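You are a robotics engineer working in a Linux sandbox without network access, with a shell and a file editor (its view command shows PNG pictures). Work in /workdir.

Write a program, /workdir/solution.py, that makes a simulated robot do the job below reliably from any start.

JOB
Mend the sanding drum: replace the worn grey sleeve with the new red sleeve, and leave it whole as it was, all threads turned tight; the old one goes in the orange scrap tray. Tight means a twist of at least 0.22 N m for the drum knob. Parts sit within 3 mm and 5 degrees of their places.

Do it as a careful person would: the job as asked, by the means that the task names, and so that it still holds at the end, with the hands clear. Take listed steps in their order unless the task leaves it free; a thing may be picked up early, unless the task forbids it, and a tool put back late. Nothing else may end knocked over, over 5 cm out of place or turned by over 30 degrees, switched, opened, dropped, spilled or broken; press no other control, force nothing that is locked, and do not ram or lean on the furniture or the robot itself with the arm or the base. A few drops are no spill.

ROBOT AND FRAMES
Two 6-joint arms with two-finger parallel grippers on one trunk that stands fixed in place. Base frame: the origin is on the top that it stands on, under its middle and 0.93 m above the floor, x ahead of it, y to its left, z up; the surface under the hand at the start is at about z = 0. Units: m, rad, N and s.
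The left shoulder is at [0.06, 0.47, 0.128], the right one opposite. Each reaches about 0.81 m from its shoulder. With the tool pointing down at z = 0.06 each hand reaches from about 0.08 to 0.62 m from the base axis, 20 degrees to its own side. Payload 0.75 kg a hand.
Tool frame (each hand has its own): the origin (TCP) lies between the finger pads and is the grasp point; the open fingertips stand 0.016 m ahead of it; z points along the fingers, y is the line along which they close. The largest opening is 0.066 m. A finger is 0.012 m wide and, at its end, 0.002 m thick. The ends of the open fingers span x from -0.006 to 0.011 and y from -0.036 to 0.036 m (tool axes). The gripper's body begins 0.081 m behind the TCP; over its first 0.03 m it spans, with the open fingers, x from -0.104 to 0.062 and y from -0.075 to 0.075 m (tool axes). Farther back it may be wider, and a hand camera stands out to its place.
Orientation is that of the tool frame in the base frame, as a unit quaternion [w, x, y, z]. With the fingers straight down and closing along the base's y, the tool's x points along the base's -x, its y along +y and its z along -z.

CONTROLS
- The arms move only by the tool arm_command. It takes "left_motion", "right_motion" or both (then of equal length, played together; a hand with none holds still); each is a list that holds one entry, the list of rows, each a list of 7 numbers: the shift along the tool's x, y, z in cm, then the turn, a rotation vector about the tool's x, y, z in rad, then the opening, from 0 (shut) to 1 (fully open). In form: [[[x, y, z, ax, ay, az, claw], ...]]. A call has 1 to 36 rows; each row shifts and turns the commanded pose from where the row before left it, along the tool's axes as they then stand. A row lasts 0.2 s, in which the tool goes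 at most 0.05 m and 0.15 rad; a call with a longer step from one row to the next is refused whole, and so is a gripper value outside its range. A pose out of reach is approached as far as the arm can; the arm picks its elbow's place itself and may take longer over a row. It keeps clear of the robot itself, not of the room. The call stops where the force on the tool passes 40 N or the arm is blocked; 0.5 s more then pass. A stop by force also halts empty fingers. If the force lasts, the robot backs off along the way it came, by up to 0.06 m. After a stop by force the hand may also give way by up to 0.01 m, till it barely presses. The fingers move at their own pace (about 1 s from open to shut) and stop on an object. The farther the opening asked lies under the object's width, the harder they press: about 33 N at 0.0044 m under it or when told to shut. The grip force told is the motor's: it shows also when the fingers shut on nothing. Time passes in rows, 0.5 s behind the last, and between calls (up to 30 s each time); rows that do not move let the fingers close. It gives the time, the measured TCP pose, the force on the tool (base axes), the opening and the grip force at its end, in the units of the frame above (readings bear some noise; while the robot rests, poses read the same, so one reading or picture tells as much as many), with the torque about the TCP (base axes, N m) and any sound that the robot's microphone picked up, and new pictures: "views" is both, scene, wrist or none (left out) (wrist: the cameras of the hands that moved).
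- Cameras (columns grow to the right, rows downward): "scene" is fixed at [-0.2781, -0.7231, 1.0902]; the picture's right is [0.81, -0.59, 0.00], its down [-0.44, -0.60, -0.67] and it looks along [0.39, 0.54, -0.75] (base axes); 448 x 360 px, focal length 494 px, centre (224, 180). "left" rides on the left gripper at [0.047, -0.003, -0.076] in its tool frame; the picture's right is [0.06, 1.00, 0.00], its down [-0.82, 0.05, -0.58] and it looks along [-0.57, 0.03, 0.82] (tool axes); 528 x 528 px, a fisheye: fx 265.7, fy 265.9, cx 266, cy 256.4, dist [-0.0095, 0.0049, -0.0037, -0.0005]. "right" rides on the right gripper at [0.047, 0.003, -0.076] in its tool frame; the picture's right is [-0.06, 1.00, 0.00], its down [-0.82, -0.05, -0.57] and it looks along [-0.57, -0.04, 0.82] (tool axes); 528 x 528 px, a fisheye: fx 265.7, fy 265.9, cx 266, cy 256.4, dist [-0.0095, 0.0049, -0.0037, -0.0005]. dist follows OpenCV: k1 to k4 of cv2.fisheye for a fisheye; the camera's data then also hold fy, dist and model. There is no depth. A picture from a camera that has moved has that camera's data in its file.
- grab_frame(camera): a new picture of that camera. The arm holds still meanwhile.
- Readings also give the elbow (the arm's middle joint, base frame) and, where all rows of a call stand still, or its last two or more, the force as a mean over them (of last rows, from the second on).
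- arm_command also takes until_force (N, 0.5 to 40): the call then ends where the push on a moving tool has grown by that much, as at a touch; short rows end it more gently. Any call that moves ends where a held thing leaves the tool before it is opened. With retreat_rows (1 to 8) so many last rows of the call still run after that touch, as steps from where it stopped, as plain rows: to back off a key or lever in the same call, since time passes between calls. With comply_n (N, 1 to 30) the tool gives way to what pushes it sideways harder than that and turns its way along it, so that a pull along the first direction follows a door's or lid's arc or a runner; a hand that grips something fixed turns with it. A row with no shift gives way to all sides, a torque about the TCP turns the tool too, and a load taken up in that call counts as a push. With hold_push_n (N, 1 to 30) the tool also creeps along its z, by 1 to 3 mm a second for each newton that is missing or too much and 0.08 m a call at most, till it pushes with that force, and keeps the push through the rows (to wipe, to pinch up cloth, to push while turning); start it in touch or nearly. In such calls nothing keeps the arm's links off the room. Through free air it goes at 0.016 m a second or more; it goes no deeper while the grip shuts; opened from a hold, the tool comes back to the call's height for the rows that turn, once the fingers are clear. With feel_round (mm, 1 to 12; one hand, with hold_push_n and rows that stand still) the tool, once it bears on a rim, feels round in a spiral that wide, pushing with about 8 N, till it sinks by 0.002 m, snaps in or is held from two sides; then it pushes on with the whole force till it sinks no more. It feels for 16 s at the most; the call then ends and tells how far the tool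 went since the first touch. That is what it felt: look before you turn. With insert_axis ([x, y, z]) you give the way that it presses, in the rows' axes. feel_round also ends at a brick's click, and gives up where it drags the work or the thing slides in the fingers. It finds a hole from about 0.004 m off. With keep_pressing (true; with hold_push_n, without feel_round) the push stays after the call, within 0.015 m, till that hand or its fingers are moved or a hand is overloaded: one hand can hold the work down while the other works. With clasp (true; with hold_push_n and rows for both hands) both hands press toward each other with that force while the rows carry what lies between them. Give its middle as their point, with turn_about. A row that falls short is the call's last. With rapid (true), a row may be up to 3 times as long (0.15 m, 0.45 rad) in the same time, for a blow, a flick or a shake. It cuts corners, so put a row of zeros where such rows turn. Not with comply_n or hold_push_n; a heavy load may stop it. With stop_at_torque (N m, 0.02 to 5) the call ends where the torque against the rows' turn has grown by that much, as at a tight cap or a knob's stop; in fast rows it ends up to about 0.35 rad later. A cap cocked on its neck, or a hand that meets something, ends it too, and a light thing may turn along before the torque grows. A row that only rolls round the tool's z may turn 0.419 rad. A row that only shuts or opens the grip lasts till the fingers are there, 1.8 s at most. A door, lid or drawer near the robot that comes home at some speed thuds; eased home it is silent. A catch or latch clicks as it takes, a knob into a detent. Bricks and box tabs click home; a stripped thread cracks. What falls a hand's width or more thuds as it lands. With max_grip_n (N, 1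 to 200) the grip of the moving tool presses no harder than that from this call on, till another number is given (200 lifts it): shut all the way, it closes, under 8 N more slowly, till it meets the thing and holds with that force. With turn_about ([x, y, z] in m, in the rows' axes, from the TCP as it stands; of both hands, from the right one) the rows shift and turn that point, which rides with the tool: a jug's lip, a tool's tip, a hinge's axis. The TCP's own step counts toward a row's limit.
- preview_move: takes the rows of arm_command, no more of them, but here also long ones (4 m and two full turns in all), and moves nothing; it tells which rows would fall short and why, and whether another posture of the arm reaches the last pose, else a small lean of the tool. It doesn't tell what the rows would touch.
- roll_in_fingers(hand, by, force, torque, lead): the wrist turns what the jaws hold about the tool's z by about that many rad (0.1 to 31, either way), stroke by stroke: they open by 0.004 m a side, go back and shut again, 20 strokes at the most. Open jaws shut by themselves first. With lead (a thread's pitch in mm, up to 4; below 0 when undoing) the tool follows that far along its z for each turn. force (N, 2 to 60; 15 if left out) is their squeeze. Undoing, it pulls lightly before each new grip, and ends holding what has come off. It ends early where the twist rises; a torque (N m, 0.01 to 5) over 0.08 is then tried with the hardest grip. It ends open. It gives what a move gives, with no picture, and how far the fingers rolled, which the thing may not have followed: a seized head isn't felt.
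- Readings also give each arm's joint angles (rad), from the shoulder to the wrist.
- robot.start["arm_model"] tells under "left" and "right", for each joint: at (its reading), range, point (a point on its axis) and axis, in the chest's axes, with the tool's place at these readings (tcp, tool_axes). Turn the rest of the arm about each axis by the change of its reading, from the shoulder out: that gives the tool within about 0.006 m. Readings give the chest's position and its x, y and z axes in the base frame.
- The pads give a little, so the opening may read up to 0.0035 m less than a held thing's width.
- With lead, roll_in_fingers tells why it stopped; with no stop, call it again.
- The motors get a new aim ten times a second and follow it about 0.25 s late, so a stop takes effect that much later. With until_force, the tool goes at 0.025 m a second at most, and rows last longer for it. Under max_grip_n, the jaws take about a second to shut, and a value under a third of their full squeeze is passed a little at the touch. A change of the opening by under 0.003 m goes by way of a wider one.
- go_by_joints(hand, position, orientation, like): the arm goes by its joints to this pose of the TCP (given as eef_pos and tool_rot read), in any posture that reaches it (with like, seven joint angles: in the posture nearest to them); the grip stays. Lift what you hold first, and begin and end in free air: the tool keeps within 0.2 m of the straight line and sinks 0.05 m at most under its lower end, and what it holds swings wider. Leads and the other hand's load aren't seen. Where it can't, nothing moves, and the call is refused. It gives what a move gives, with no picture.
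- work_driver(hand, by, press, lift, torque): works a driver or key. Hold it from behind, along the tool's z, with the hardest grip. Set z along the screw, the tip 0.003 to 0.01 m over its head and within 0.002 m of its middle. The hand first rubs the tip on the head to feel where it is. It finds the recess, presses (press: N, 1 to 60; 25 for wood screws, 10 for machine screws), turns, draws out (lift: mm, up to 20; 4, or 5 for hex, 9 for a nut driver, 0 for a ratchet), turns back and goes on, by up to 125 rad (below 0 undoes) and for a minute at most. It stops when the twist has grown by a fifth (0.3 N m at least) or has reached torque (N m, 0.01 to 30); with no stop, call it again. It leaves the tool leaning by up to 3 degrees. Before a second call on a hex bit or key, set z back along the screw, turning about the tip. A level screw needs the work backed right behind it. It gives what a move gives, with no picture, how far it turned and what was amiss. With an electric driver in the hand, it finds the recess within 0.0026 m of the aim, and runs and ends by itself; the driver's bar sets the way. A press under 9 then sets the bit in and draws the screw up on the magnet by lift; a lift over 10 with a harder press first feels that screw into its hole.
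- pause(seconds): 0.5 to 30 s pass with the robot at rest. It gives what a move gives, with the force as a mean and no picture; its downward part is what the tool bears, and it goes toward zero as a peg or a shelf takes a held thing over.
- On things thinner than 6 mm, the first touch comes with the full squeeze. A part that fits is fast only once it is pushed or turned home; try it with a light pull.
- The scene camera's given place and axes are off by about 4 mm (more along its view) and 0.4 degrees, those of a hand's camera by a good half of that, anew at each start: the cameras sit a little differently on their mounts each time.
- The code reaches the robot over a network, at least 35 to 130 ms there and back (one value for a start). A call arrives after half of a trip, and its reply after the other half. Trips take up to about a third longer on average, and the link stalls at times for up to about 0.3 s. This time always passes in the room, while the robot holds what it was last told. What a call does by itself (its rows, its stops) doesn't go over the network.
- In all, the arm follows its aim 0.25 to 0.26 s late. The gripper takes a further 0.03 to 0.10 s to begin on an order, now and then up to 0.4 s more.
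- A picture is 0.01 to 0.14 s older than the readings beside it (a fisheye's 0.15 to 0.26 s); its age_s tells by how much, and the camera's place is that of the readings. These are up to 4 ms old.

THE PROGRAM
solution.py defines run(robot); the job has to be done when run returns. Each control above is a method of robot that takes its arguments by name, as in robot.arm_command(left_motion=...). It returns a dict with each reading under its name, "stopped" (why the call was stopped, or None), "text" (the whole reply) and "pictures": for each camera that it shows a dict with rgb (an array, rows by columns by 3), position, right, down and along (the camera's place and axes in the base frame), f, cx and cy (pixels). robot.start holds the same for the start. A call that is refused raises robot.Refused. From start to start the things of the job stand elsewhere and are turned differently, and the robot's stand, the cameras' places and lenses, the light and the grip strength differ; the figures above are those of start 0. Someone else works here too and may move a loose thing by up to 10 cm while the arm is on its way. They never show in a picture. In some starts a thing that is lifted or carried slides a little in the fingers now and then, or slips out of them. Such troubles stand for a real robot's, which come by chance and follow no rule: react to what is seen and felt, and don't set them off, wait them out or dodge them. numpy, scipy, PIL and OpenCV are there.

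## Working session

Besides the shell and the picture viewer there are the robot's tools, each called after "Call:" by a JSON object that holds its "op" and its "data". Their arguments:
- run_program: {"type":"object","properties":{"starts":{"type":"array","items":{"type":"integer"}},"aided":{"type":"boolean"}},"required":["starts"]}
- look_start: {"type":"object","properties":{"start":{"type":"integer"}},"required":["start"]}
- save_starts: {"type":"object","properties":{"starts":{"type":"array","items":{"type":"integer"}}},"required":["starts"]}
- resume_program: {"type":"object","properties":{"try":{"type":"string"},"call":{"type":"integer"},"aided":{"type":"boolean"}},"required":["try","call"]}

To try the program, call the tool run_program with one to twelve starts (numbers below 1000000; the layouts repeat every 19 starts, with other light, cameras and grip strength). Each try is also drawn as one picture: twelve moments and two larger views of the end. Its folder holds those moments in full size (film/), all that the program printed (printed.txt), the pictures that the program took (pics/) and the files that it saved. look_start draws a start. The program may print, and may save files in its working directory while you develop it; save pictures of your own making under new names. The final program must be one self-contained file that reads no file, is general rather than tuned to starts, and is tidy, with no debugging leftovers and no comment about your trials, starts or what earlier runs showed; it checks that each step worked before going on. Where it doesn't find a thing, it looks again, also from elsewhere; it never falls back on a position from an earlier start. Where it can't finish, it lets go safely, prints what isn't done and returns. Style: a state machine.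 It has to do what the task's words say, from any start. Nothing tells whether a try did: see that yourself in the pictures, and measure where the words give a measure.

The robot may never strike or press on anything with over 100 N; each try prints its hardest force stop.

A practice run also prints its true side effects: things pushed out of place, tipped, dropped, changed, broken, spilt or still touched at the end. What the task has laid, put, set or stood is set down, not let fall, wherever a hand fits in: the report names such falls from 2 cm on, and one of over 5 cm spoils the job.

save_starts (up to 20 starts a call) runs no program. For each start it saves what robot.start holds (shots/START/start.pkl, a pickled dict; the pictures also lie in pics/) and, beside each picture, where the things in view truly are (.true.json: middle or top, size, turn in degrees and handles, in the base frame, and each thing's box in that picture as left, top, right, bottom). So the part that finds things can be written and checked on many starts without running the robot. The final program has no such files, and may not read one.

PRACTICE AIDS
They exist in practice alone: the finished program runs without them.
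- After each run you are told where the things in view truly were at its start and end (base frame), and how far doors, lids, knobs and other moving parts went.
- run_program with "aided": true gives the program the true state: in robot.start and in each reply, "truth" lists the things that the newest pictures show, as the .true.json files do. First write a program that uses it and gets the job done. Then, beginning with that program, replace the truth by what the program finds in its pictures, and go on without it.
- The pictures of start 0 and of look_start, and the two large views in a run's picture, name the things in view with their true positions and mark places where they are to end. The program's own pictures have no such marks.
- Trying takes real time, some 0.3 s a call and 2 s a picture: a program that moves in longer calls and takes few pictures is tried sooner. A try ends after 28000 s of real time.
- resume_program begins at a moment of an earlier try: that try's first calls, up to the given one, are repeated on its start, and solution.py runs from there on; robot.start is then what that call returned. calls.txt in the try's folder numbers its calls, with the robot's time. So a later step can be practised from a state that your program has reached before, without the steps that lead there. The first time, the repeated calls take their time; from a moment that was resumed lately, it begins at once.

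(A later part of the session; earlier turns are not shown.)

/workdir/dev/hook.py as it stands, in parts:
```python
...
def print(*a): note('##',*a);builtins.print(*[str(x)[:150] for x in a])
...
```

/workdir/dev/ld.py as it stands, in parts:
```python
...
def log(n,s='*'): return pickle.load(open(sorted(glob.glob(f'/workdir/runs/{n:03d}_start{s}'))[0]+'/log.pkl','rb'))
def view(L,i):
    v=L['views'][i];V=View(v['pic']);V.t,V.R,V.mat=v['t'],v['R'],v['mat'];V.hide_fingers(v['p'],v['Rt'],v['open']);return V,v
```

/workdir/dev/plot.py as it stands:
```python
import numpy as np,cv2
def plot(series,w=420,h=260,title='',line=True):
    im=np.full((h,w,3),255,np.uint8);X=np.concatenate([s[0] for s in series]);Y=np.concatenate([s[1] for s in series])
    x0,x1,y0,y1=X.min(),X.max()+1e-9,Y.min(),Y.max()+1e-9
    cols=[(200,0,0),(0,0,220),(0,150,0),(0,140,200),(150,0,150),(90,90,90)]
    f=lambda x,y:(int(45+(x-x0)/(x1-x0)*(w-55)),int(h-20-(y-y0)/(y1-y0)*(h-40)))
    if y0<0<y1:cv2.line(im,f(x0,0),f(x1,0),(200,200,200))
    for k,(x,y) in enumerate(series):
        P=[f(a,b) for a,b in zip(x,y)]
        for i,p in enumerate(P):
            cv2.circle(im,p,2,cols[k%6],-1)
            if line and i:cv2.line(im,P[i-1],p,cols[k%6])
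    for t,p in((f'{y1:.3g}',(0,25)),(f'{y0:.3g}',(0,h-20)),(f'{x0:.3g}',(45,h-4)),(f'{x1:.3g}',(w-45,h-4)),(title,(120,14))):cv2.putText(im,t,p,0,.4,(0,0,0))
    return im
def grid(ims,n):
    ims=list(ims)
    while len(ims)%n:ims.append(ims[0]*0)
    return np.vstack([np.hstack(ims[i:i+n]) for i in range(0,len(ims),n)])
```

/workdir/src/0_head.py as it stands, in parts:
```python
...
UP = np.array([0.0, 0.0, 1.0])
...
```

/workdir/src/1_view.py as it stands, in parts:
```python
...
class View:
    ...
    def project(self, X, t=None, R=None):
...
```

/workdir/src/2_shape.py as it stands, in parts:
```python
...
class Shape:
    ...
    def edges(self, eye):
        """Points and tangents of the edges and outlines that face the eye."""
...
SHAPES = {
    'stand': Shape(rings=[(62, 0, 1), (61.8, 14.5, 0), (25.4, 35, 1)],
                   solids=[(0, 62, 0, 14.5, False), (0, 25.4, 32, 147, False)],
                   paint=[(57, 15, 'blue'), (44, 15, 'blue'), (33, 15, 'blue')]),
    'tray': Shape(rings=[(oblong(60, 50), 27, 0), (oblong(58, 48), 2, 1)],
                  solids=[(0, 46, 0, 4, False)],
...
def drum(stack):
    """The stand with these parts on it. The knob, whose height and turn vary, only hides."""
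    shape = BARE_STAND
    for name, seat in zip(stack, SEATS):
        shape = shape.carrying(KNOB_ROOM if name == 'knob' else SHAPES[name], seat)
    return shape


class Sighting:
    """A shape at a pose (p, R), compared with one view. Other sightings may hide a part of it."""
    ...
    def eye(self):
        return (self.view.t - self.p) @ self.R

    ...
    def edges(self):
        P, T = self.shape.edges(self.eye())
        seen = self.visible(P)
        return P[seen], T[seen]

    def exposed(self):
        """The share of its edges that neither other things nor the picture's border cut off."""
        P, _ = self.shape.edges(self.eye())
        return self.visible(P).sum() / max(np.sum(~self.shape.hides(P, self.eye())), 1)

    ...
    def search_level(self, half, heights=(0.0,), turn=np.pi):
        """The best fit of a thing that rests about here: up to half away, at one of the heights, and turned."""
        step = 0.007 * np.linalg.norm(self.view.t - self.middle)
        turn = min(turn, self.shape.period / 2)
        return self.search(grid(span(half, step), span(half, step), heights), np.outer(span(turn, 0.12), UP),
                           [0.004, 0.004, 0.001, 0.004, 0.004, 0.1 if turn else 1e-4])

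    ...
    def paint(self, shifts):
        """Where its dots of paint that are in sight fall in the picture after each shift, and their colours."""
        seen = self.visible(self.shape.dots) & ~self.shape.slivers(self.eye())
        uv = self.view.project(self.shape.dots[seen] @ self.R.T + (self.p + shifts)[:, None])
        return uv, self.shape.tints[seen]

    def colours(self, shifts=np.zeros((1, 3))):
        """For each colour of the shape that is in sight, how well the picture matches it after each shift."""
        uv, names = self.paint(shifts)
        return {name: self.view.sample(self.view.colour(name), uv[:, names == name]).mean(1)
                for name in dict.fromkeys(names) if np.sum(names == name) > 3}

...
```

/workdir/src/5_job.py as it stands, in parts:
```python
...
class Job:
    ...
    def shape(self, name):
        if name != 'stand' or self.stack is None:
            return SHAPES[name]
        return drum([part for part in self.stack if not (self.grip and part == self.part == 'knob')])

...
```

```bash
cd /workdir && tail -c +29001 src/5_job.py; cat dev/hook.py dev/sum.sh dev/ld.py dev/show.py mk.sh
```

```text
# ---- dev hook
import pickle,time as _time,traceback,builtins
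np.set_printoptions(linewidth=220,suppress=True,precision=4)
_f=open('log.txt','w');_L=dict(views=[]);_T={};_t0=_time.time();_now=[0]
_NM={'worn grey sleeve':'grey','new red sleeve':'red','yellow sleeve':'yellow','flange washer':'washer','drum knob':'knob','sanding drum stand':'stand','orange scrap tray':'tray','sanding drum kit board':'board'}
def note(*a): _f.write(' '.join(str(i) for i in a)+'\n');_f.flush()
def print(*a): note('##',*a);builtins.print(*[str(x)[:150] for x in a])
def mm(v): return (np.asarray(v)*1000).round(1).tolist()
def _wrap(cls,name,after,before=None):
    f=getattr(cls,name)
    def g(self,*a,**k):
        if before:before(self,*a,**k)
        r=f(self,*a,**k);after(self,r,*a,**k);return r
    g.__name__=name;setattr(cls,name,g)
def _read(self,r,reply):
    _now[0]=reply['time'];self.F=reply[self.side+'_wrist_force']
    if reply.get('stopped'):note('   STOP',reply['stopped'][:130],self.F,round(self.torque,2))
    _truth(reply)
def _truth(reply):
    if reply.get('truth'):
        for t in reply['truth']:
            k=_NM.get(t['name'])
            if k:
                o=_T.get(k);_T[k]=t
                if o and (np.linalg.norm(np.subtract(o['centre'],t['centre']))>.012 or abs(o['tilt']-t['tilt'])>8) and not(_J[0] and _J[0].part==k and _J[0].grip):note('   TRUTH',k,o['centre'],o['tilt'],'->',t['centre'],t['tilt'])
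    for w in('sound','heard','microphone'):
        for l in reply.get('text','').split('\n'):
            if w in l:note('   SOUND',l[:120])
_J=[None]
_wrap(Arm,'read',_read)
def _snap(self):
    r=self.robot.grab_frame(camera=self.side);_truth(r);return r['pictures'][self.side]
Arm.snap=_snap
def _loc(self,n,view,doubt): view.n=n
_wrap(Board,'locate',_loc)
def _look(self,V,board):
    J=_J[0];_L['views'].append(dict(h=self.side,pic=V.lens,R=V.R,t=V.t,p=self.p,Rt=self.R,open=self.opening,truth=list(_T.values()),things=dict(J.things),stack=J.stack,grip=J.grip,part=J.part,tag=J.tag,mat=V.mat));_L['b']=[*board.p[:2],board.yaw]
    V.i=len(_L['views'])-1
    note(f'  [{V.i}] t{_now[0]:.0f}',self.side[0],'n',V.n,'p',mm(self.p),'ax',np.degrees(self.R[:2,2]).round(1),'yaw',round(np.degrees(yaw_of(self.R))),'off',mm(self.shift),np.degrees(self.twist).round(1),'o',self.opening,'F',self.F,'elb',self.q[2])
_wrap(Arm,'look',_look)
def _true(k):
    t=_T.get(k);b=_T.get('board');J=_J[0]
    if not t or not b:return None
    Q=rot(UP*wrap(J.board.yaw-np.radians(b['yaw']),np.pi));return Q@(np.array(t['centre'])-at_height(b['centre'],0))+at_height(J.board.p,0)
def _desc(k,f):
    if f is None:return f'{k} None'
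    c=_true(k);e='' if c is None else f"err {mm(f.on_axis({'stand':.0675,'tray':.014}.get(k,f.shape.height/2))-c)} T{_T[k]['centre']} {_T[k]['yaw']} tilt {_T[k]['tilt']}"
    return f"{k} {f.agree:.2f} { {str(a):round(float(b[0]),2) for a,b in f.colours().items()} } x{f.exposed():.2f} {mm(f.p)} tilt {np.degrees(tilt_of(f.R)):.0f} {e}"
_wrap(Job,'track',lambda s,f,v,k,*a,**kw:note('      sight',_desc(k,f)))
_wrap(Job,'search',lambda s,f,v,k,*a,**kw:note('      SEARCH',_desc(k,f)))
_wrap(Job,'see_held',lambda s,f,v:note('      held',_desc(s.part,f),'in tool',mm(s.grip[0])))
_wrap(Job,'knob_on',lambda s,r,st:note('      on',_desc('knob',r[0]),'rise',r[1] and mm(r[1])))
_wrap(Job,'held_over_stand',lambda s,r,**k:note('      offset',mm(r[1])))
_wrap(Job,'read_stack',lambda s,r,st:note('      stack',r))
_wrap(Planner,'route',lambda s,L,*a,**k:note('      leg',s.name,L.arm.side,f'c{L.cost:.1f} lean {L.lean}',np.degrees([L.yaw_from,L.yaw_to]).round(),L.to))
_wrap(Arm,'roll',lambda s,r,a,**k:note('      roll',round(a,2),'j6',s.q[5],'T',round(s.torque,2),'o',s.opening,'p',mm(s.p)))
_wrap(Arm,'jaws',lambda s,r,w:note('      jaws',w,s.opening,'p',mm(s.p)))
_wrap(Arm,'wait',lambda s,r,n=3:n>3 and note('      wait T',round(s.torque,2)))
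def _state(name):
    f=getattr(Job,name)
    def g(self):
        self.tag=name;note(f'== {name} {self.part} t={_now[0]:.0f} real={_time.time()-_t0:.0f}');return f(self)
    g.__name__=name;setattr(Job,name,g)
for _n in 'find_board survey plan fetch lift deliver set_down fit unscrew screw tighten inspect finish recover give_up'.split()+[n for n in ('right_up',) if hasattr(Job,n)]:_state(_n)
def run(robot):
    J=Job(robot);_J[0]=J
    try:J.run()
    except Exception:note(traceback.format_exc());builtins.print(traceback.format_exc()[-600:])
    finally:
        _L['mounts']={a.side:(a.mount_t,a.mount_R) for a in J.arms};pickle.dump(_L,open('log.pkl','wb'))
#!/bin/bash
# usage: sum.sh RUN
for d in /workdir/runs/$(printf %03d $1)_*; do echo "--- $(basename $d): $(grep -c '^== unscrew' $d/log.txt) un, $(grep -c '^== screw' $d/log.txt) sc, $(grep -c '^== tighten' $d/log.txt) ti, $(grep '^==' $d/log.txt | tail -1)"; grep -n -E "^##|TRUTH|STOP|SOUND|Error|File" $d/log.txt | cut -c1-${2:-170} | head -${3:-25}; done
import sys,glob,pickle,time,json
from common import start,truth,dots
from plot import grid as sheet
def build(*names):
    return ''.join(open(f).read() for f in sorted(glob.glob('/workdir/src/[0-9]*.py')) if not names or f.split('/')[-1][0] in names)
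exec(compile(build(),'sol','exec'))
np.set_printoptions(linewidth=200,suppress=True,precision=4)
def quat(q): return Rotation.from_quat(np.roll(q,-1)).as_matrix()
def log(n,s='*'): return pickle.load(open(sorted(glob.glob(f'/workdir/runs/{n:03d}_start{s}'))[0]+'/log.pkl','rb'))
def view(L,i):
    v=L['views'][i];V=View(v['pic']);V.t,V.R,V.mat=v['t'],v['R'],v['mat'];V.hide_fingers(v['p'],v['Rt'],v['open']);return V,v
import sys,glob;from common import *;from plot import grid
r,s=(sys.argv[1]+':*').split(':')[:2];d=sorted(glob.glob(f'../runs/{int(r):03d}_start{s}'))[0];L=pickle.load(open(d+'/log.pkl','rb'))
idx=[int(i) for i in sys.argv[2].split(',')];box=eval(sys.argv[3]) if len(sys.argv)>3 else (0,0,528,400);k=float(sys.argv[4]) if len(sys.argv)>4 else 1
ims=[]
for i in idx:
    v=L['views'][i];im=((v['pic']['rgb'][box[1]:box[3],box[0]:box[2],::-1]/255)**.75*255).astype(np.uint8);im=cv2.resize(im,None,fx=k,fy=k,interpolation=cv2.INTER_CUBIC if k>1 else cv2.INTER_AREA)
    cv2.putText(im,f"{i} {v['tag']}",(4,14),0,.5,(0,0,255));ims.append(im)
cv2.imwrite('z.png',grid(ims,min(len(ims),max(1,1600//ims[0].shape[1]))))
#!/bin/bash
cd /workdir; cat src/[0-9]*.py > solution.py; [ "$1" = dev ] && cat dev/hook.py >> solution.py; python -c "import ast;ast.parse(open('solution.py').read())"; wc -l solution.py
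```

```bash
cd /workdir/dev && ./sum.sh 17 150 12; grep -n -B8 -A3 "the grey is not" ../runs/017_start1/log.txt | head -60 | cut -c1-230
```

```text
--- 017_start1: 8 un, 0 sc, 0 ti, == give_up knob t=1202 real=2424
307:## Trouble in fetch: the grey is not where it was
383:## Trouble in fetch: the grey is not where it was
418:## Trouble in fetch: the grey is not where it was
453:## Trouble in fetch: the grey is not where it was
488:## Trouble in fetch: the grey is not where it was
523:## Trouble in fetch: the grey is not where it was
558:## Trouble in fetch: the grey is not where it was
593:## Trouble in fetch: the grey is not where it was
628:## Trouble in fetch: the grey is not where it was
663:## Trouble in fetch: the grey is not where it was
698:## Trouble in fetch: the grey is not where it was
733:## Trouble in fetch: the grey is not where it was
--- 017_start12: 9 un, 0 sc, 0 ti, == give_up washer t=1364 real=2654
318:## Trouble in fetch: the grey is not where it was
356:## Trouble in fetch: the grey is not where it was
394:## Trouble in fetch: the grey is not where it was
488:## Trouble in fetch: the grey is not where it was
582:## Trouble in fetch: the grey is not where it was
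697:## Trouble in fetch: the grey is not where it was
791:## Trouble in fetch: the grey is not where it was
849:## Trouble in fetch: the grey is not where it was
964:## Trouble in fetch: the grey is not where it was
1002:## Trouble in fetch: the grey is not where it was
1109:## Not all things are in sight.
1112:## Not done: put the washer on the drum; put the knob on the drum; tighten the knob; put the grey in the tray
--- 017_start2: 8 un, 0 sc, 0 ti, == give_up washer t=619 real=1472
339:## Trouble in fetch: the grey is not where it was
446:## Not all things are in sight.
449:## Not done: put the washer on the drum; put the knob on the drum; tighten the knob; put the grey in the tray
--- 017_start3: 8 un, 8 sc, 1 ti, == finish knob t=852 real=2036
380:## Trouble in fit: the washer does not go down to its seat
422:## Trouble in fit: the washer does not go down to its seat
464:## Trouble in fit: the washer does not go down to its seat
515:## Trouble in fetch: the grey is not where it was
667:   STOP stopped in row 8 (right hand): the torque grew by the amount asked; the commanded pose is now the measured one [-2.8, -2.8, -0.5] 0.24
701:## Done: the drum has its new sleeve, the knob is tight and the worn sleeve is in the tray.
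--- 017_start5: 8 un, 0 sc, 0 ti, == give_up knob t=1074 real=2115
330:## Trouble in fetch: the grey is not where it was
354:## Trouble in fetch: the grey is not where it was
378:## Trouble in fetch: the grey is not where it was
402:## Trouble in fetch: the grey is not where it was
426:## Trouble in fetch: the grey is not where it was
450:## Trouble in fetch: the grey is not where it was
474:## Trouble in fetch: the grey is not where it was
498:## Trouble in fetch: the grey is not where it was
522:## Trouble in fetch: the grey is not where it was
563:## Trouble in fetch: the grey is not where it was
587:## Trouble in fetch: the grey is not where it was
612:## Trouble in fetch: the grey is not where it was
--- 017_start8: 8 un, 8 sc, 1 ti, == finish knob t=683 real=1761
454:   STOP stopped in row 9 (right hand): the torque grew by the amount asked; the commanded pose is now the measured one [-1.1, -1.7, 0.1] 0.32
508:## Done: the drum has its new sleeve, the knob is tight and the worn sleeve is in the tray.
299-== plan yellow t=430 real=911
300-      leg washer right c0.0 lean 0.0 [0. 0.] stand
301-== fetch washer t=430 real=911
302-      jaws 0.042 0.0415 p [223.6, -90.2, 216.5]
303-  [68] t435 r n 144 p [337.6, -313.5, 215.0] ax [-0.7  1.6] yaw 0 off [-1.9, -0.1, 2.5] [ 3.3 -0.5  2. ] o 0.0415 F [5.3, 2.9, 0.6] elb 1.763
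304-      sight knob 0.98 {'black': 0.75, 'brass': 0.52} x1.00 [332.2, -208.5, 10.5] tilt 0 err [1.3, 1.0, -1.0] T[0.33, -0.206, 0.023] -120.0 tilt 0
305-      sight washer 0.84 {'steel': 0.87} x1.00 [337.5, -312.4, 9.5] tilt 0 err [2.1, 0.3, -1.5] T[0.337, -0.309, 0.017] -101.0 tilt 0
306-      sight grey None
307:## Trouble in fetch: the grey is not where it was
308-== recover washer t=435 real=923
309-      jaws 0.042 0.0415 p [337.4, -313.8, 215.0]
310-== survey washer t=438 real=927
--
375-== plan washer t=508 real=1143
376-      leg knob right c0.0 lean 0.0 [0. 0.] stand
377-== fetch knob t=508 real=1143
378-      jaws 0.056 0.0563 p [224.8, -93.2, 212.7]
379-  [83] t512 r n 110 p [334.4, -208.9, 214.3] ax [-0.8  0.5] yaw 0 off [-0.2, -0.2, 3.5] [ 3.3 -0.4  1.9] o 0.0563 F [5.6, 6.3, 2.9] elb 1.538
380-      sight tray 0.94 {'orange': 0.57, 'not orange': 0.96} x0.75 [211.2, -274.2, 8.7] tilt 0 err [0.8, -2.7, -2.3] T[0.211, -0.271, 0.025] -97.0 tilt 0
381-      sight knob 0.97 {'black': 0.89, 'brass': 0.52} x1.00 [332.5, -208.2, 10.2] tilt 0 err [1.6, 1.3, -1.3] T[0.33, -0.206, 0.023] -120.0 tilt 0
382-      sight grey None
383:## Trouble in fetch: the grey is not where it was
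384-== recover knob t=512 real=1153
385-      jaws 0.056 0.0563 p [334.3, -209.2, 214.2]
386-== survey knob t=515 real=1158
--
410-== plan knob t=542 real=1231
411-      leg knob right c0.0 lean 0.0 [0. 0.] stand
412-== fetch knob t=542 real=1231
413-      jaws 0.056 0.0563 p [207.5, -159.8, 289.2]
414-  [89] t548 r n 115 p [334.0, -212.3, 214.8] ax [-0.5  0.4] yaw -1 off [-0.7, -0.6, 3.5] [ 3.3 -0.4  2. ] o 0.0563 F [-0.9, -0.9, 2.8] elb 1.548
415-      sight tray 0.94 {'orange': 0.53, 'not orange': 1.0} x0.74 [211.1, -274.0, 9.0] tilt 0 err [0.7, -2.5, -2.0] T[0.211, -0.271, 0.025] -97.0 tilt 0
416-      sight knob 0.99 {'black': 0.88, 'brass': 0.53} x1.00 [332.4, -208.2, 10.4] tilt 0 err [1.5, 1.3, -1.1] T[0.33, -0.206, 0.023] -120.0 tilt 0
417-      sight grey None
418:## Trouble in fetch: the grey is not where it was
419-== recover knob t=548 real=1242
420-      jaws 0.056 0.0563 p [334.1, -212.3, 214.3]
421-== survey knob t=550 real=1245
--
445-== plan knob t=579 real=1319
446-      leg knob right c0.0 lean 0.0 [0. 0.] stand
447-== fetch knob t=579 real=1319
448-      jaws 0.056 0.0563 p [207.5, -160.2, 291.1]
449-  [95] t585 r n 121 p [334.7, -211.0, 213.8] ax [-0.7  0.4] yaw -1 off [-1.0, 0.2, 3.3] [ 3.2 -0.5  2.1] o 0.0563 F [-0.2, -0.4, 2.5] elb 1.539
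450-      sight tray 0.91 {'orange': 0.54, 'not orange': 1.0} x0.74 [211.9, -271.2, 13.7] tilt 0 err [1.5, 0.4, 2.7] T[0.211, -0.271, 0.025] -97.0 tilt 0
451-      sight knob 0.97 {'black': 0.89, 'brass': 0.51} x1.00 [332.4, -208.4, 10.2] tilt 0 err [1.5, 1.2, -1.3] T[0.33, -0.206, 0.023] -120.0 tilt 0
452-      sight grey None
453:## Trouble in fetch: the grey is not where it was
454-== recover knob t=585 real=1330
455-      jaws 0.056 0.0563 p [334.8, -211.2, 213.3]
456-== survey knob t=588 real=1334
--
480-== plan knob t=616 real=1411
481-      leg knob right c0.0 lean 0.0 [0. 0.] stand
482-== fetch knob t=616 real=1411
483-      jaws 0.056 0.0563 p [208.5, -158.4, 289.1]
484-  [101] t623 r n 130 p [335.3, -211.3, 215.4] ax [-0.6  0.4] yaw -1 off [-0.7, -0.5, 3.6] [ 3.2 -0.4  2. ] o 0.0563 F [1.1, 0.6, 4.1] elb 1.538
485-      sight tray 0.92 {'orange': 0.53, 'not orange': 1.0} x0.74 [211.7, -271.0, 14.1] tilt 0 err [1.4, 0.6, 3.1] T[0.211, -0.271, 0.025] -97.0 tilt 0
486-      sight knob 1.00 {'black': 0.9, 'brass': 0.52} x1.00 [332.4, -208.2, 10.2] tilt 0 err [1.5, 1.3, -1.3] T[0.33, -0.206, 0.023] -120.0 tilt 0
487-      sight grey None
```

```bash
cd /workdir/dev && cat > m1.py <<'E'
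from ld import *
ims=[]
for s,i in ((1,68),(2,76),(3,112),(5,72)):
    L=log(17,s);V,v=view(L,i)
    p,R=v['things']['grey']
    st=Sighting(V,drum(v['stack']),*v['things']['stand'])
    e=Sighting(V,SHAPES['grey'],p,R,[st])
    f=e.search_level(0.006,(0,),turn=.12)
    print(s,i,'eye',e.eye(),'agree',f.agree,f.colours(),f.exposed(),(f.p-p)*1000)
    im=V.rgb[...,::-1].astype(np.uint8).copy();uv=V.project(p+UP*.02);x,y=uv.astype(int)
    k=4;x0,y0=max(x-55,0),max(y-55,0)
    im=cv2.resize(im[y0:y0+110,x0:x0+110],None,fx=k,fy=k,interpolation=cv2.INTER_CUBIC)
    P,T=f.edges()
    for u in V.project(P@f.R.T+f.p):cv2.circle(im,tuple(((u-[x0,y0]+.5)*k).astype(int)),1,(0,255,0),-1)
    for u in f.paint(np.zeros((1,3)))[0][0]:cv2.circle(im,tuple(((u-[x0,y0]+.5)*k).astype(int)),2,(255,0,255),-1)
    ims.append(cv2.copyMakeBorder(im,0,440-im.shape[0],0,440-im.shape[1],0))
cv2.imwrite('z.png',np.hstack(ims))
E
python m1.py
```

```text
1 68 eye [ 0.08   -0.0416  0.2751] agree 0.9014084507042254 {np.str_('grey'): array([0.0008], dtype=float32), np.str_('tan'): array([0.1607], dtype=float32)} 0.7319587628865979 [-0.3756  0.8101  0.1487]
2 76 eye [ 0.0769 -0.0571  0.2794] agree 0.9415584415584416 {np.str_('grey'): array([0.0002], dtype=float32), np.str_('tan'): array([0.0721], dtype=float32)} 0.7979274611398963 [-0.1367  0.4953 -0.5769]
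3 112 eye [0.0831 0.0171 0.2764] agree 0.9124087591240876 {np.str_('grey'): array([0.0082], dtype=float32), np.str_('tan'): array([0.296], dtype=float32)} 0.7098445595854922 [ 0.0571  0.9378 -0.7929]
5 72 eye [0.0791 0.0614 0.2757] agree 0.75625 {np.str_('grey'): array([0.0893], dtype=float32), np.str_('tan'): array([0.2489], dtype=float32)} 0.8333333333333334 [-1.4594  0.1862  1.5098]
```

View /workdir/dev/z.png

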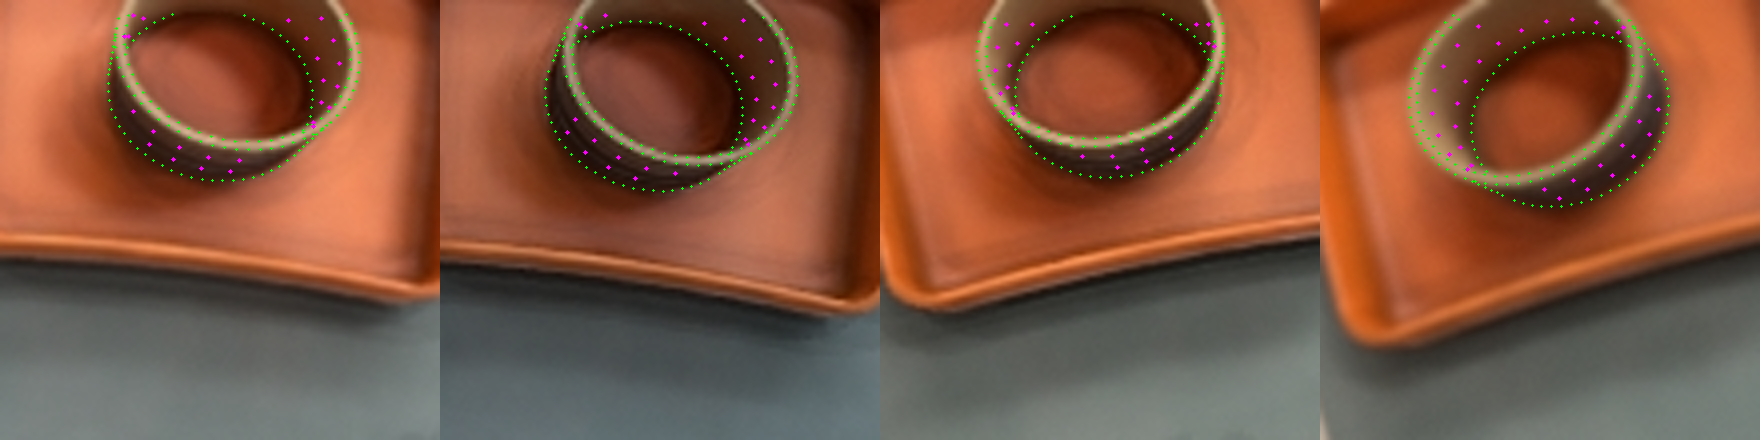

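```bash
cd /workdir/dev && sed -n 335,500p ../runs/017_start3/log.txt | cut -c1-220 | grep -v "^      sight \(knob\|tray\|red\|grey\|yellow\)" | head -120
```

```text
== plan yellow t=436 real=926
      leg washer right c0.1 lean 0.0 [-15.   0.] stand
== fetch washer t=436 real=927
      jaws 0.042 0.0418 p [268.0, -53.5, 211.6]
  [74] t440 r n 131 p [376.7, -98.3, 216.0] ax [-0.3  0.3] yaw -15 off [-1.0, -2.1, 0.1] [-2.   2.1 -0.1] o 0.0418 F [-7.2, -6.7, -4.1] elb 0.97
      sight washer 0.93 {'steel': 0.87} x1.00 [374.7, -95.9, 8.1] tilt 0 err [0.7, 1.1, -2.9] T[0.376, -0.097, 0.017] -89.0 tilt 0
  [75] t444 r n 33 p [374.6, -97.9, 47.6] ax [-0.3 -0.8] yaw -15 off [-1.1, -2.0, -0.1] [-2.1  2.3  0.2] o 0.0418 F [0.7, 1.0, 3.4] elb 1.408
      sight washer 0.89 {'steel': 0.65} x0.94 [374.6, -94.5, 9.9] tilt 0 err [0.6, 2.6, -1.1] T[0.376, -0.097, 0.017] -89.0 tilt 0
      jaws 0 0.0235 p [377.3, -91.6, 36.3]
== lift washer t=452 real=970
  [76] t454 r n 34 p [375.5, -93.3, 52.0] ax [0.1 0.7] yaw -15 off [-1.0, -1.8, -0.4] [-2.1  2.3  0.3] o 0.0235 F [1.3, 1.6, -4.2] elb 1.408
      held washer 0.95 {'steel': 0.55} x0.73 [373.1, -92.4, 27.7] tilt 1 err [0.9, 2.6, -0.3] T[0.374, -0.095, 0.034] -79.0 tilt 1 in tool [2.6, -0.0, 24.3]
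== deliver washer t=454 real=980
  [77] t461 r n 169 p [270.5, -53.7, 214.3] ax [-1.1  0.3] yaw 0 off [-1.3, -3.5, 0.1] [-2.   2.1  0. ] o 0.0235 F [5.0, 8.8, 1.5] elb 1.119
      held washer 0.91 {'steel': 0.61} x0.73 [267.3, -53.6, 190.6] tilt 0 err [-0.2, 1.2, 0.6] T[0.269, -0.056, 0.196] -65.0 tilt 0 in tool [2.7, -0.1, 23.8]
== fit washer t=461 real=1002
  [78] t468 r n 107 p [267.7, -54.8, 170.8] ax [-1.7 -0.1] yaw 0 off [-1.4, -3.9, 0.3] [-1.9  2.   0.2] o 0.0233 F [-1.5, -0.8, 1.0] elb 1.267
      held washer 0.93 {'steel': 0.62} x0.73 [264.4, -55.1, 146.7] tilt 1 err [-0.0, 0.7, 0.7] T[0.266, -0.057, 0.152] -65.0 tilt 1 in tool [2.6, -0.2, 24.1]
      sight stand 0.89 {'blue': 0.79, 'black': 0.26} x0.56 [264.4, -53.6, 10.6] tilt 0 err [0.2, 0.9, -0.9] T[0.266, -0.056, 0.079] -89.0 tilt 0
      offset [-0.6, -1.1, 136.2]
  [79] t470 r n 101 p [268.4, -54.1, 170.7] ax [-1.2  0.8] yaw 0 off [-1.2, -3.7, -0.6] [-2.   2.2  0.2] o 0.0233 F [4.4, 8.1, 2.8] elb 1.283
      held washer 0.94 {'steel': 0.61} x0.74 [265.2, -53.8, 146.8] tilt 0 err [0.8, 0.9, -0.2] T[0.266, -0.056, 0.153] -65.0 tilt 1 in tool [2.7, -0.1, 24.0]
      sight stand 0.92 {'blue': 0.78, 'black': 0.24} x0.58 [264.4, -53.4, 9.5] tilt 0 err [0.3, 1.0, -2.0] T[0.266, -0.056, 0.079] -89.0 tilt 0
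      offset [0.0, 0.3, 137.4]
  [80] t472 r n 93 p [268.6, -54.5, 160.2] ax [-1.6  0.4] yaw 0 off [-1.3, -4.2, 0.3] [-1.9  2.1  0.2] o 0.0233 F [-1.8, -0.3, 2.6] elb 1.304
      held washer 0.95 {'steel': 0.62} x0.68 [265.3, -54.6, 136.2] tilt 1 err [0.9, 0.2, 0.2] T[0.266, -0.056, 0.142] -65.0 tilt 0 in tool [2.6, -0.3, 24.1]
      sight stand 0.91 {'blue': 0.76, 'yellow': 0.82} x0.57 [264.5, -53.8, 9.1] tilt 0 err [0.4, 0.9, -2.4] T[0.266, -0.056, 0.079] -89.0 tilt 0
      offset [0.0, -0.8, 127.1]
  [81] t475 r n 90 p [268.3, -54.7, 148.1] ax [-1.   1.4] yaw 0 off [-1.1, -4.0, -0.1] [-1.9  2.1  0.3] o 0.0233 F [2.1, 6.8, 2.6] elb 1.363
      held washer 0.81 {'steel': 0.54} x0.58 [265.1, -54.4, 124.5] tilt 1 err [0.6, 1.3, 1.5] T[0.266, -0.057, 0.129] -65.0 tilt 1 in tool [2.8, -0.2, 23.6]
      sight stand 0.90 {'blue': 0.73, 'yellow': 0.83} x0.57 [264.5, -53.5, 9.8] tilt 0 err [0.4, 1.0, -1.7] T[0.266, -0.056, 0.079] -89.0 tilt 0
      offset [-0.1, -0.5, 114.7]
  [82] t476 r n 93 p [268.4, -54.0, 147.7] ax [-1.2  0.6] yaw 0 off [-1.5, -4.0, 0.2] [-1.9  2.1  0.3] o 0.0233 F [-5.7, -9.7, 1.8] elb 1.342
      held washer 0.81 {'steel': 0.56} x0.61 [265.1, -53.8, 124.3] tilt 0 err [0.7, 0.9, 1.3] T[0.266, -0.056, 0.129] -65.0 tilt 0 in tool [2.8, -0.1, 23.4]
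      sight stand 0.89 {'blue': 0.75, 'yellow': 0.82} x0.58 [264.4, -53.5, 9.9] tilt 0 err [0.3, 1.1, -1.6] T[0.266, -0.056, 0.079] -89.0 tilt 0
      offset [0.0, -0.2, 114.4]
  [83] t478 r n 93 p [268.6, -53.3, 147.5] ax [-1.1  0.6] yaw 0 off [-1.1, -4.1, 0.1] [-1.9  2.2  0.4] o 0.0233 F [0.5, 0.5, 15.8] elb 1.344
      held washer 0.76 {'steel': 0.58} x0.61 [264.7, -53.4, 125.0] tilt 1 err [0.3, 1.4, 2.0] T[0.266, -0.056, 0.129] -65.0 tilt 0 in tool [3.5, -0.3, 22.6]
      sight stand 0.91 {'blue': 0.76, 'yellow': 0.81} x0.57 [264.5, -53.4, 10.0] tilt 0 err [0.4, 1.3, -1.5] T[0.266, -0.056, 0.079] -89.0 tilt 0
      offset [-0.5, 0.1, 115.0]
## Trouble in fit: the washer does not go down to its seat
== recover washer t=478 real=1096
  [84] t482 r n 175 p [268.8, -52.7, 215.2] ax [-0.8  0.7] yaw 0 off [-1.1, -3.5, 0.1] [-1.9  2.1  0. ] o 0.0233 F [-3.7, -7.4, -3.8] elb 1.126
      held washer 0.95 {'steel': 0.61} x0.74 [265.6, -52.6, 191.5] tilt 0 err [0.1, 1.1, 0.5] T[0.267, -0.055, 0.197] -66.0 tilt 0 in tool [2.8, -0.2, 23.8]
== survey washer t=482 real=1118
  [85] t485 r n 223 p [270.6, -138.4, 292.2] ax [-0.1  0.1] yaw 0 off [-1.6, -2.5, 0.4] [-1.9  1.9 -0.2] o 0.0233 F [3.2, 6.6, 3.2] elb 1.199
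      held washer 0.92 {'steel': 0.54} x0.74 [267.8, -138.5, 268.2] tilt 1 err [0.3, 0.3, 0.2] T[0.27, -0.14, 0.274] -66.0 tilt 1 in tool [2.8, -0.2, 24.0]
      sight stand 0.85 {'blue': 0.63, 'black': 0.58, 'yellow': 0.62} x0.98 [265.1, -53.3, 10.2] tilt 1 err [0.2, 1.0, -1.3] T[0.266, -0.056, 0.079] -89.0 tilt 0
== plan washer t=485 real=1135
      leg washer right c0.0 lean 0.0 [0. 0.] stand
== deliver washer t=485 real=1135
  [86] t489 r n 173 p [271.3, -51.8, 213.3] ax [-0.9  0.6] yaw 0 off [-1.0, -3.6, 0.2] [-2.   2.2  0.1] o 0.0233 F [-2.5, -7.2, -3.7] elb 1.121
      held washer 0.91 {'steel': 0.61} x0.74 [268.2, -51.7, 189.5] tilt 0 err [0.6, 1.1, 0.5] T[0.269, -0.054, 0.195] -65.0 tilt 0 in tool [2.8, -0.2, 23.8]
== fit washer t=489 real=1148
  [87] t497 r n 101 p [267.7, -54.7, 170.5] ax [-1.3  0.5] yaw 0 off [-1.4, -3.7, -0.3] [-1.9  2.1  0.2] o 0.0233 F [4.1, 8.4, 1.6] elb 1.281
      held washer 0.94 {'steel': 0.62} x0.73 [264.5, -54.8, 146.4] tilt 1 err [0.1, 1.0, 0.4] T[0.266, -0.057, 0.152] -66.0 tilt 0 in tool [2.7, -0.3, 24.2]
      sight stand 0.91 {'blue': 0.77, 'black': 0.27, 'yellow': 0.8} x0.56 [264.3, -53.9, 11.2] tilt 0 err [0.2, 0.8, -0.3] T[0.266, -0.056, 0.079] -89.0 tilt 0
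      offset [-0.4, -1.0, 135.2]
  [88] t500 r n 103 p [268.6, -53.9, 174.0] ax [-1.   1.2] yaw 0 off [-1.0, -3.8, -0.3] [-1.9  2.1  0.2] o 0.0233 F [4.3, 9.0, 0.6] elb 1.283
      held washer 0.91 {'steel': 0.62} x0.73 [265.6, -53.7, 149.8] tilt 0 err [1.1, 1.1, -0.2] T[0.266, -0.056, 0.156] -66.0 tilt 1 in tool [2.6, -0.3, 24.2]
      sight stand 0.88 {'blue': 0.77, 'black': 0.28} x0.59 [264.5, -53.9, 11.6] tilt 0 err [0.3, 1.0, 0.1] T[0.266, -0.056, 0.079] -89.0 tilt 0
      offset [0.6, -0.1, 138.2]
  [89] t503 r n 93 p [268.6, -53.8, 163.5] ax [-1.4  1.2] yaw 0 off [-1.1, -3.7, -0.1] [-1.9  2.1  0.3] o 0.0233 F [0.1, -0.4, 2.8] elb 1.309
      held washer 0.87 {'steel': 0.61} x0.67 [265.4, -53.7, 139.1] tilt 1 err [1.0, 1.1, 0.1] T[0.266, -0.056, 0.145] -66.0 tilt 1 in tool [2.5, -0.4, 24.5]
      sight stand 0.89 {'blue': 0.77, 'black': 0.03, 'yellow': 0.82} x0.57 [264.4, -53.4, 10.5] tilt 0 err [0.3, 1.3, -1.0] T[0.266, -0.056, 0.079] -89.0 tilt 0
      offset [0.3, -0.3, 128.6]
  [90] t506 r n 89 p [267.7, -54.0, 148.1] ax [-1.4  2.2] yaw 0 off [-1.4, -3.7, -0.2] [-1.8  2.2  0.3] o 0.0233 F [3.2, 7.8, 3.0] elb 1.368
      held washer 0.86 {'steel': 0.55} x0.61 [264.3, -53.5, 124.5] tilt 1 err [0.9, 1.1, 0.5] T[0.265, -0.056, 0.13] -65.0 tilt 2 in tool [2.9, -0.4, 23.7]
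      sight stand 0.89 {'blue': 0.76, 'yellow': 0.79} x0.56 [264.7, -53.6, 10.5] tilt 0 err [0.2, 1.0, -1.0] T[0.266, -0.056, 0.079] -89.0 tilt 0
      offset [-0.5, 0.3, 114.0]
  [91] t507 r n 86 p [267.3, -54.1, 148.1] ax [-0.3  1.9] yaw 0 off [-1.4, -4.2, 0.1] [-1.8  2.1  0.4] o 0.0233 F [0.2, -0.8, 6.8] elb 1.374
      held washer 0.86 {'steel': 0.56} x0.61 [264.1, -53.7, 125.0] tilt 0 err [0.6, 1.0, 2.0] T[0.265, -0.056, 0.129] -66.0 tilt 1 in tool [3.1, -0.4, 23.1]
      sight stand 0.88 {'blue': 0.74, 'yellow': 0.82} x0.57 [264.6, -53.6, 10.2] tilt 0 err [0.2, 1.0, -1.3] T[0.266, -0.056, 0.079] -89.0 tilt 0
      offset [-0.7, 0.2, 114.7]
  [92] t509 r n 84 p [267.6, -53.8, 147.9] ax [-0.3  1.8] yaw 0 off [-1.1, -4.2, 0.1] [-1.8  2.1  0.2] o 0.0233 F [-1.4, -1.9, 6.6] elb 1.375
      held washer 0.82 {'steel': 0.56} x0.62 [264.2, -53.4, 125.0] tilt 1 err [0.8, 1.2, 2.0] T[0.265, -0.056, 0.129] -66.0 tilt 1 in tool [3.3, -0.3, 22.9]
      sight stand 0.90 {'blue': 0.74, 'yellow': 0.82} x0.56 [264.7, -53.5, 10.5] tilt 0 err [0.4, 1.1, -1.0] T[0.266, -0.056, 0.079] -89.0 tilt 0
      offset [-0.8, 0.3, 114.5]
## Trouble in fit: the washer does not go down to its seat
== recover washer t=509 real=1236
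  [93] t513 r n 178 p [267.7, -53.7, 214.0] ax [-0.1  1.8] yaw 0 off [-1.1, -3.7, -0.2] [-1.9  1.8 -0. ] o 0.0233 F [-3.0, -6.1, -4.3] elb 1.162
      held washer 0.95 {'steel': 0.61} x0.74 [264.7, -53.2, 190.4] tilt 1 err [0.2, 1.5, 0.4] T[0.266, -0.056, 0.196] -66.0 tilt 0 in tool [2.9, -0.2, 23.6]
== survey washer t=513 real=1247
  [94] t516 r n 227 p [270.7, -137.7, 291.2] ax [-0.1  0.1] yaw 0 off [-1.9, -2.0, 0.5] [-1.9  2.  -0.3] o 0.0233 F [0.9, 1.9, -3.9] elb 1.199
      held washer 0.93 {'steel': 0.55} x0.73 [267.8, -137.9, 267.3] tilt 1 err [-0.7, 1.0, 0.3] T[0.271, -0.14, 0.273] -66.0 tilt 1 in tool [2.8, -0.2, 23.9]
      sight stand 0.85 {'blue': 0.62, 'black': 0.58, 'yellow': 0.64} x0.98 [265.1, -53.4, 10.4] tilt 1 err [0.1, 0.9, -1.1] T[0.266, -0.056, 0.079] -89.0 tilt 0
== plan washer t=516 real=1258
      leg washer right c0.0 lean 0.0 [0. 0.] stand
== deliver washer t=516 real=1258
  [95] t520 r n 164 p [270.3, -53.1, 211.5] ax [-0.5  0.4] yaw 0 off [-1.0, -3.4, -0.0] [-1.9  2.1  0.1] o 0.0233 F [-3.7, -7.0, -3.4] elb 1.136
      held washer 0.94 {'steel': 0.62} x0.74 [267.1, -53.1, 187.9] tilt 0 err [-0.4, 0.7, 0.9] T[0.269, -0.055, 0.193] -66.0 tilt 1 in tool [2.9, -0.2, 23.7]
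== fit washer t=520 real=1270
  [96] t523 r n 99 p [269.0, -53.9, 174.7] ax [-0.6  0.7] yaw 0 off [-1.2, -3.8, 0.1] [-1.9  2.1  0.2] o 0.0233 F [4.4, 7.9, 2.0] elb 1.272
      held washer 0.92 {'steel': 0.64} x0.73 [266.0, -53.8, 150.6] tilt 1 err [0.5, 1.0, 0.6] T[0.267, -0.056, 0.156] -66.0 tilt 0 in tool [2.7, -0.2, 24.0]
      sight stand 0.91 {'blue': 0.78, 'black': 0.16} x0.61 [264.4, -53.7, 10.5] tilt 0 err [0.2, 0.9, -1.0] T[0.266, -0.056, 0.079] -89.0 tilt 0
      offset [1.0, 0.2, 140.2]
  [97] t524 r n 101 p [267.5, -54.3, 172.0] ax [-0.7  1.2] yaw 0 off [-1.0, -3.8, -0.1] [-1.9  2.1  0.2] o 0.0233 F [5.1, 8.8, 1.6] elb 1.295
      held washer 0.98 {'steel': 0.62} x0.74 [264.3, -54.0, 148.3] tilt 0 err [0.8, 0.7, 1.3] T[0.265, -0.056, 0.153] -66.0 tilt 0 in tool [2.9, -0.2, 23.7]
      sight stand 0.88 {'blue': 0.78, 'black': 0.32, 'yellow': 0.81} x0.57 [264.4, -53.7, 10.7] tilt 0 err [0.2, 0.9, -0.8] T[0.266, -0.056, 0.079] -89.0 tilt 0
      offset [-0.6, 0.0, 137.6]
  [98] t527 r n 91 p [268.4, -53.7, 163.7] ax [-0.8  1.3] yaw 0 off [-1.2, -4.0, -0.1] [-2.   2.1  0.2] o 0.0233 F [-1.6, -1.7, 0.5] elb 1.314
      held washer 0.95 {'steel': 0.62} x0.67 [265.4, -53.5, 139.5] tilt 0 err [0.9, 1.2, 0.5] T[0.266, -0.056, 0.145] -66.0 tilt 0 in tool [2.7, -0.3, 24.2]
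      sight stand 0.89 {'blue': 0.77, 'yellow': 0.78} x0.58 [264.4, -53.6, 10.5] tilt 0 err [0.3, 0.8, -1.1] T[0.266, -0.056, 0.079] -89.0 tilt 0
      offset [0.3, 0.7, 129.0]
  [99] t530 r n 87 p [268.4, -54.0, 148.1] ax [-0.5  1.6] yaw 0 off [-1.2, -3.9, -0.0] [-1.8  2.2  0.3] o 0.0233 F [-0.1, -0.1, 3.0] elb 1.365
      held washer 0.79 {'steel': 0.55} x0.60 [265.2, -53.7, 124.7] tilt 0 err [0.8, 1.0, 0.7] T[0.266, -0.056, 0.13] -66.0 tilt 0 in tool [3.0, -0.4, 23.4]
      sight stand 0.86 {'blue': 0.74, 'yellow': 0.83} x0.58 [264.4, -53.6, 10.5] tilt 0 err [0.3, 0.9, -1.0] T[0.266, -0.056, 0.079] -89.0 tilt 0
      offset [0.3, 0.2, 114.2]
  [100] t532 r n 84 p [268.1, -53.8, 147.7] ax [-0.5  2. ] yaw 0 off [-1.2, -3.9, -0.4] [-1.8  2.2  0.4] o 0.0233 F [1.9, 6.0, 1.6] elb 1.372
      held washer 0.81 {'steel': 0.56} x0.61 [264.4, -53.6, 125.3] tilt 1 err [-0.0, 0.2, 2.3] T[0.266, -0.055, 0.129] -66.0 tilt 1 in tool [3.6, -0.6, 22.4]
      sight stand 0.89 {'blue': 0.74, 'yellow': 0.82} x0.56 [264.4, -53.8, 10.0] tilt 0 err [0.3, 0.9, -1.5] T[0.266, -0.056, 0.079] -89.0 tilt 0
      offset [-0.7, 0.3, 115.3]
  [101] t534 r n 78 p [268.0, -53.7, 148.5] ax [0.5 2.8] yaw 0 off [-1.0, -4.0, -0.1] [-1.9  2.2  0.5] o 0.0233 F [2.8, 5.4, 3.5] elb 1.395
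      held washer 0.76 {'steel': 0.57} x0.62 [264.6, -53.3, 125.8] tilt 0 err [0.1, 0.4, 1.8] T[0.266, -0.055, 0.13] -66.0 tilt 2 in tool [3.5, -0.7, 22.6]
      sight stand 0.93 {'blue': 0.75, 'yellow': 0.85} x0.58 [264.5, -53.2, 10.5] tilt 0 err [0.4, 1.3, -1.0] T[0.266, -0.056, 0.079] -89.0 tilt 0
      offset [-0.5, 0.3, 115.4]
## Trouble in fit: the washer does not go down to its seat
== recover washer t=534 real=1335
  [102] t537 r n 192 p [267.3, -53.2, 216.1] ax [0.9 3.1] yaw 0 off [-1.5, -3.7, -0.3] [-2.   2.1  0. ] o 0.0233 F [-3.7, -8.2, -3.8] elb 1.187
      held washer 0.95 {'steel': 0.59} x0.73 [264.8, -52.1, 192.5] tilt 3 err [0.1, 0.4, 0.5] T[0.266, -0.054, 0.198] -67.0 tilt 2 in tool [2.9, -0.2, 23.6]
```

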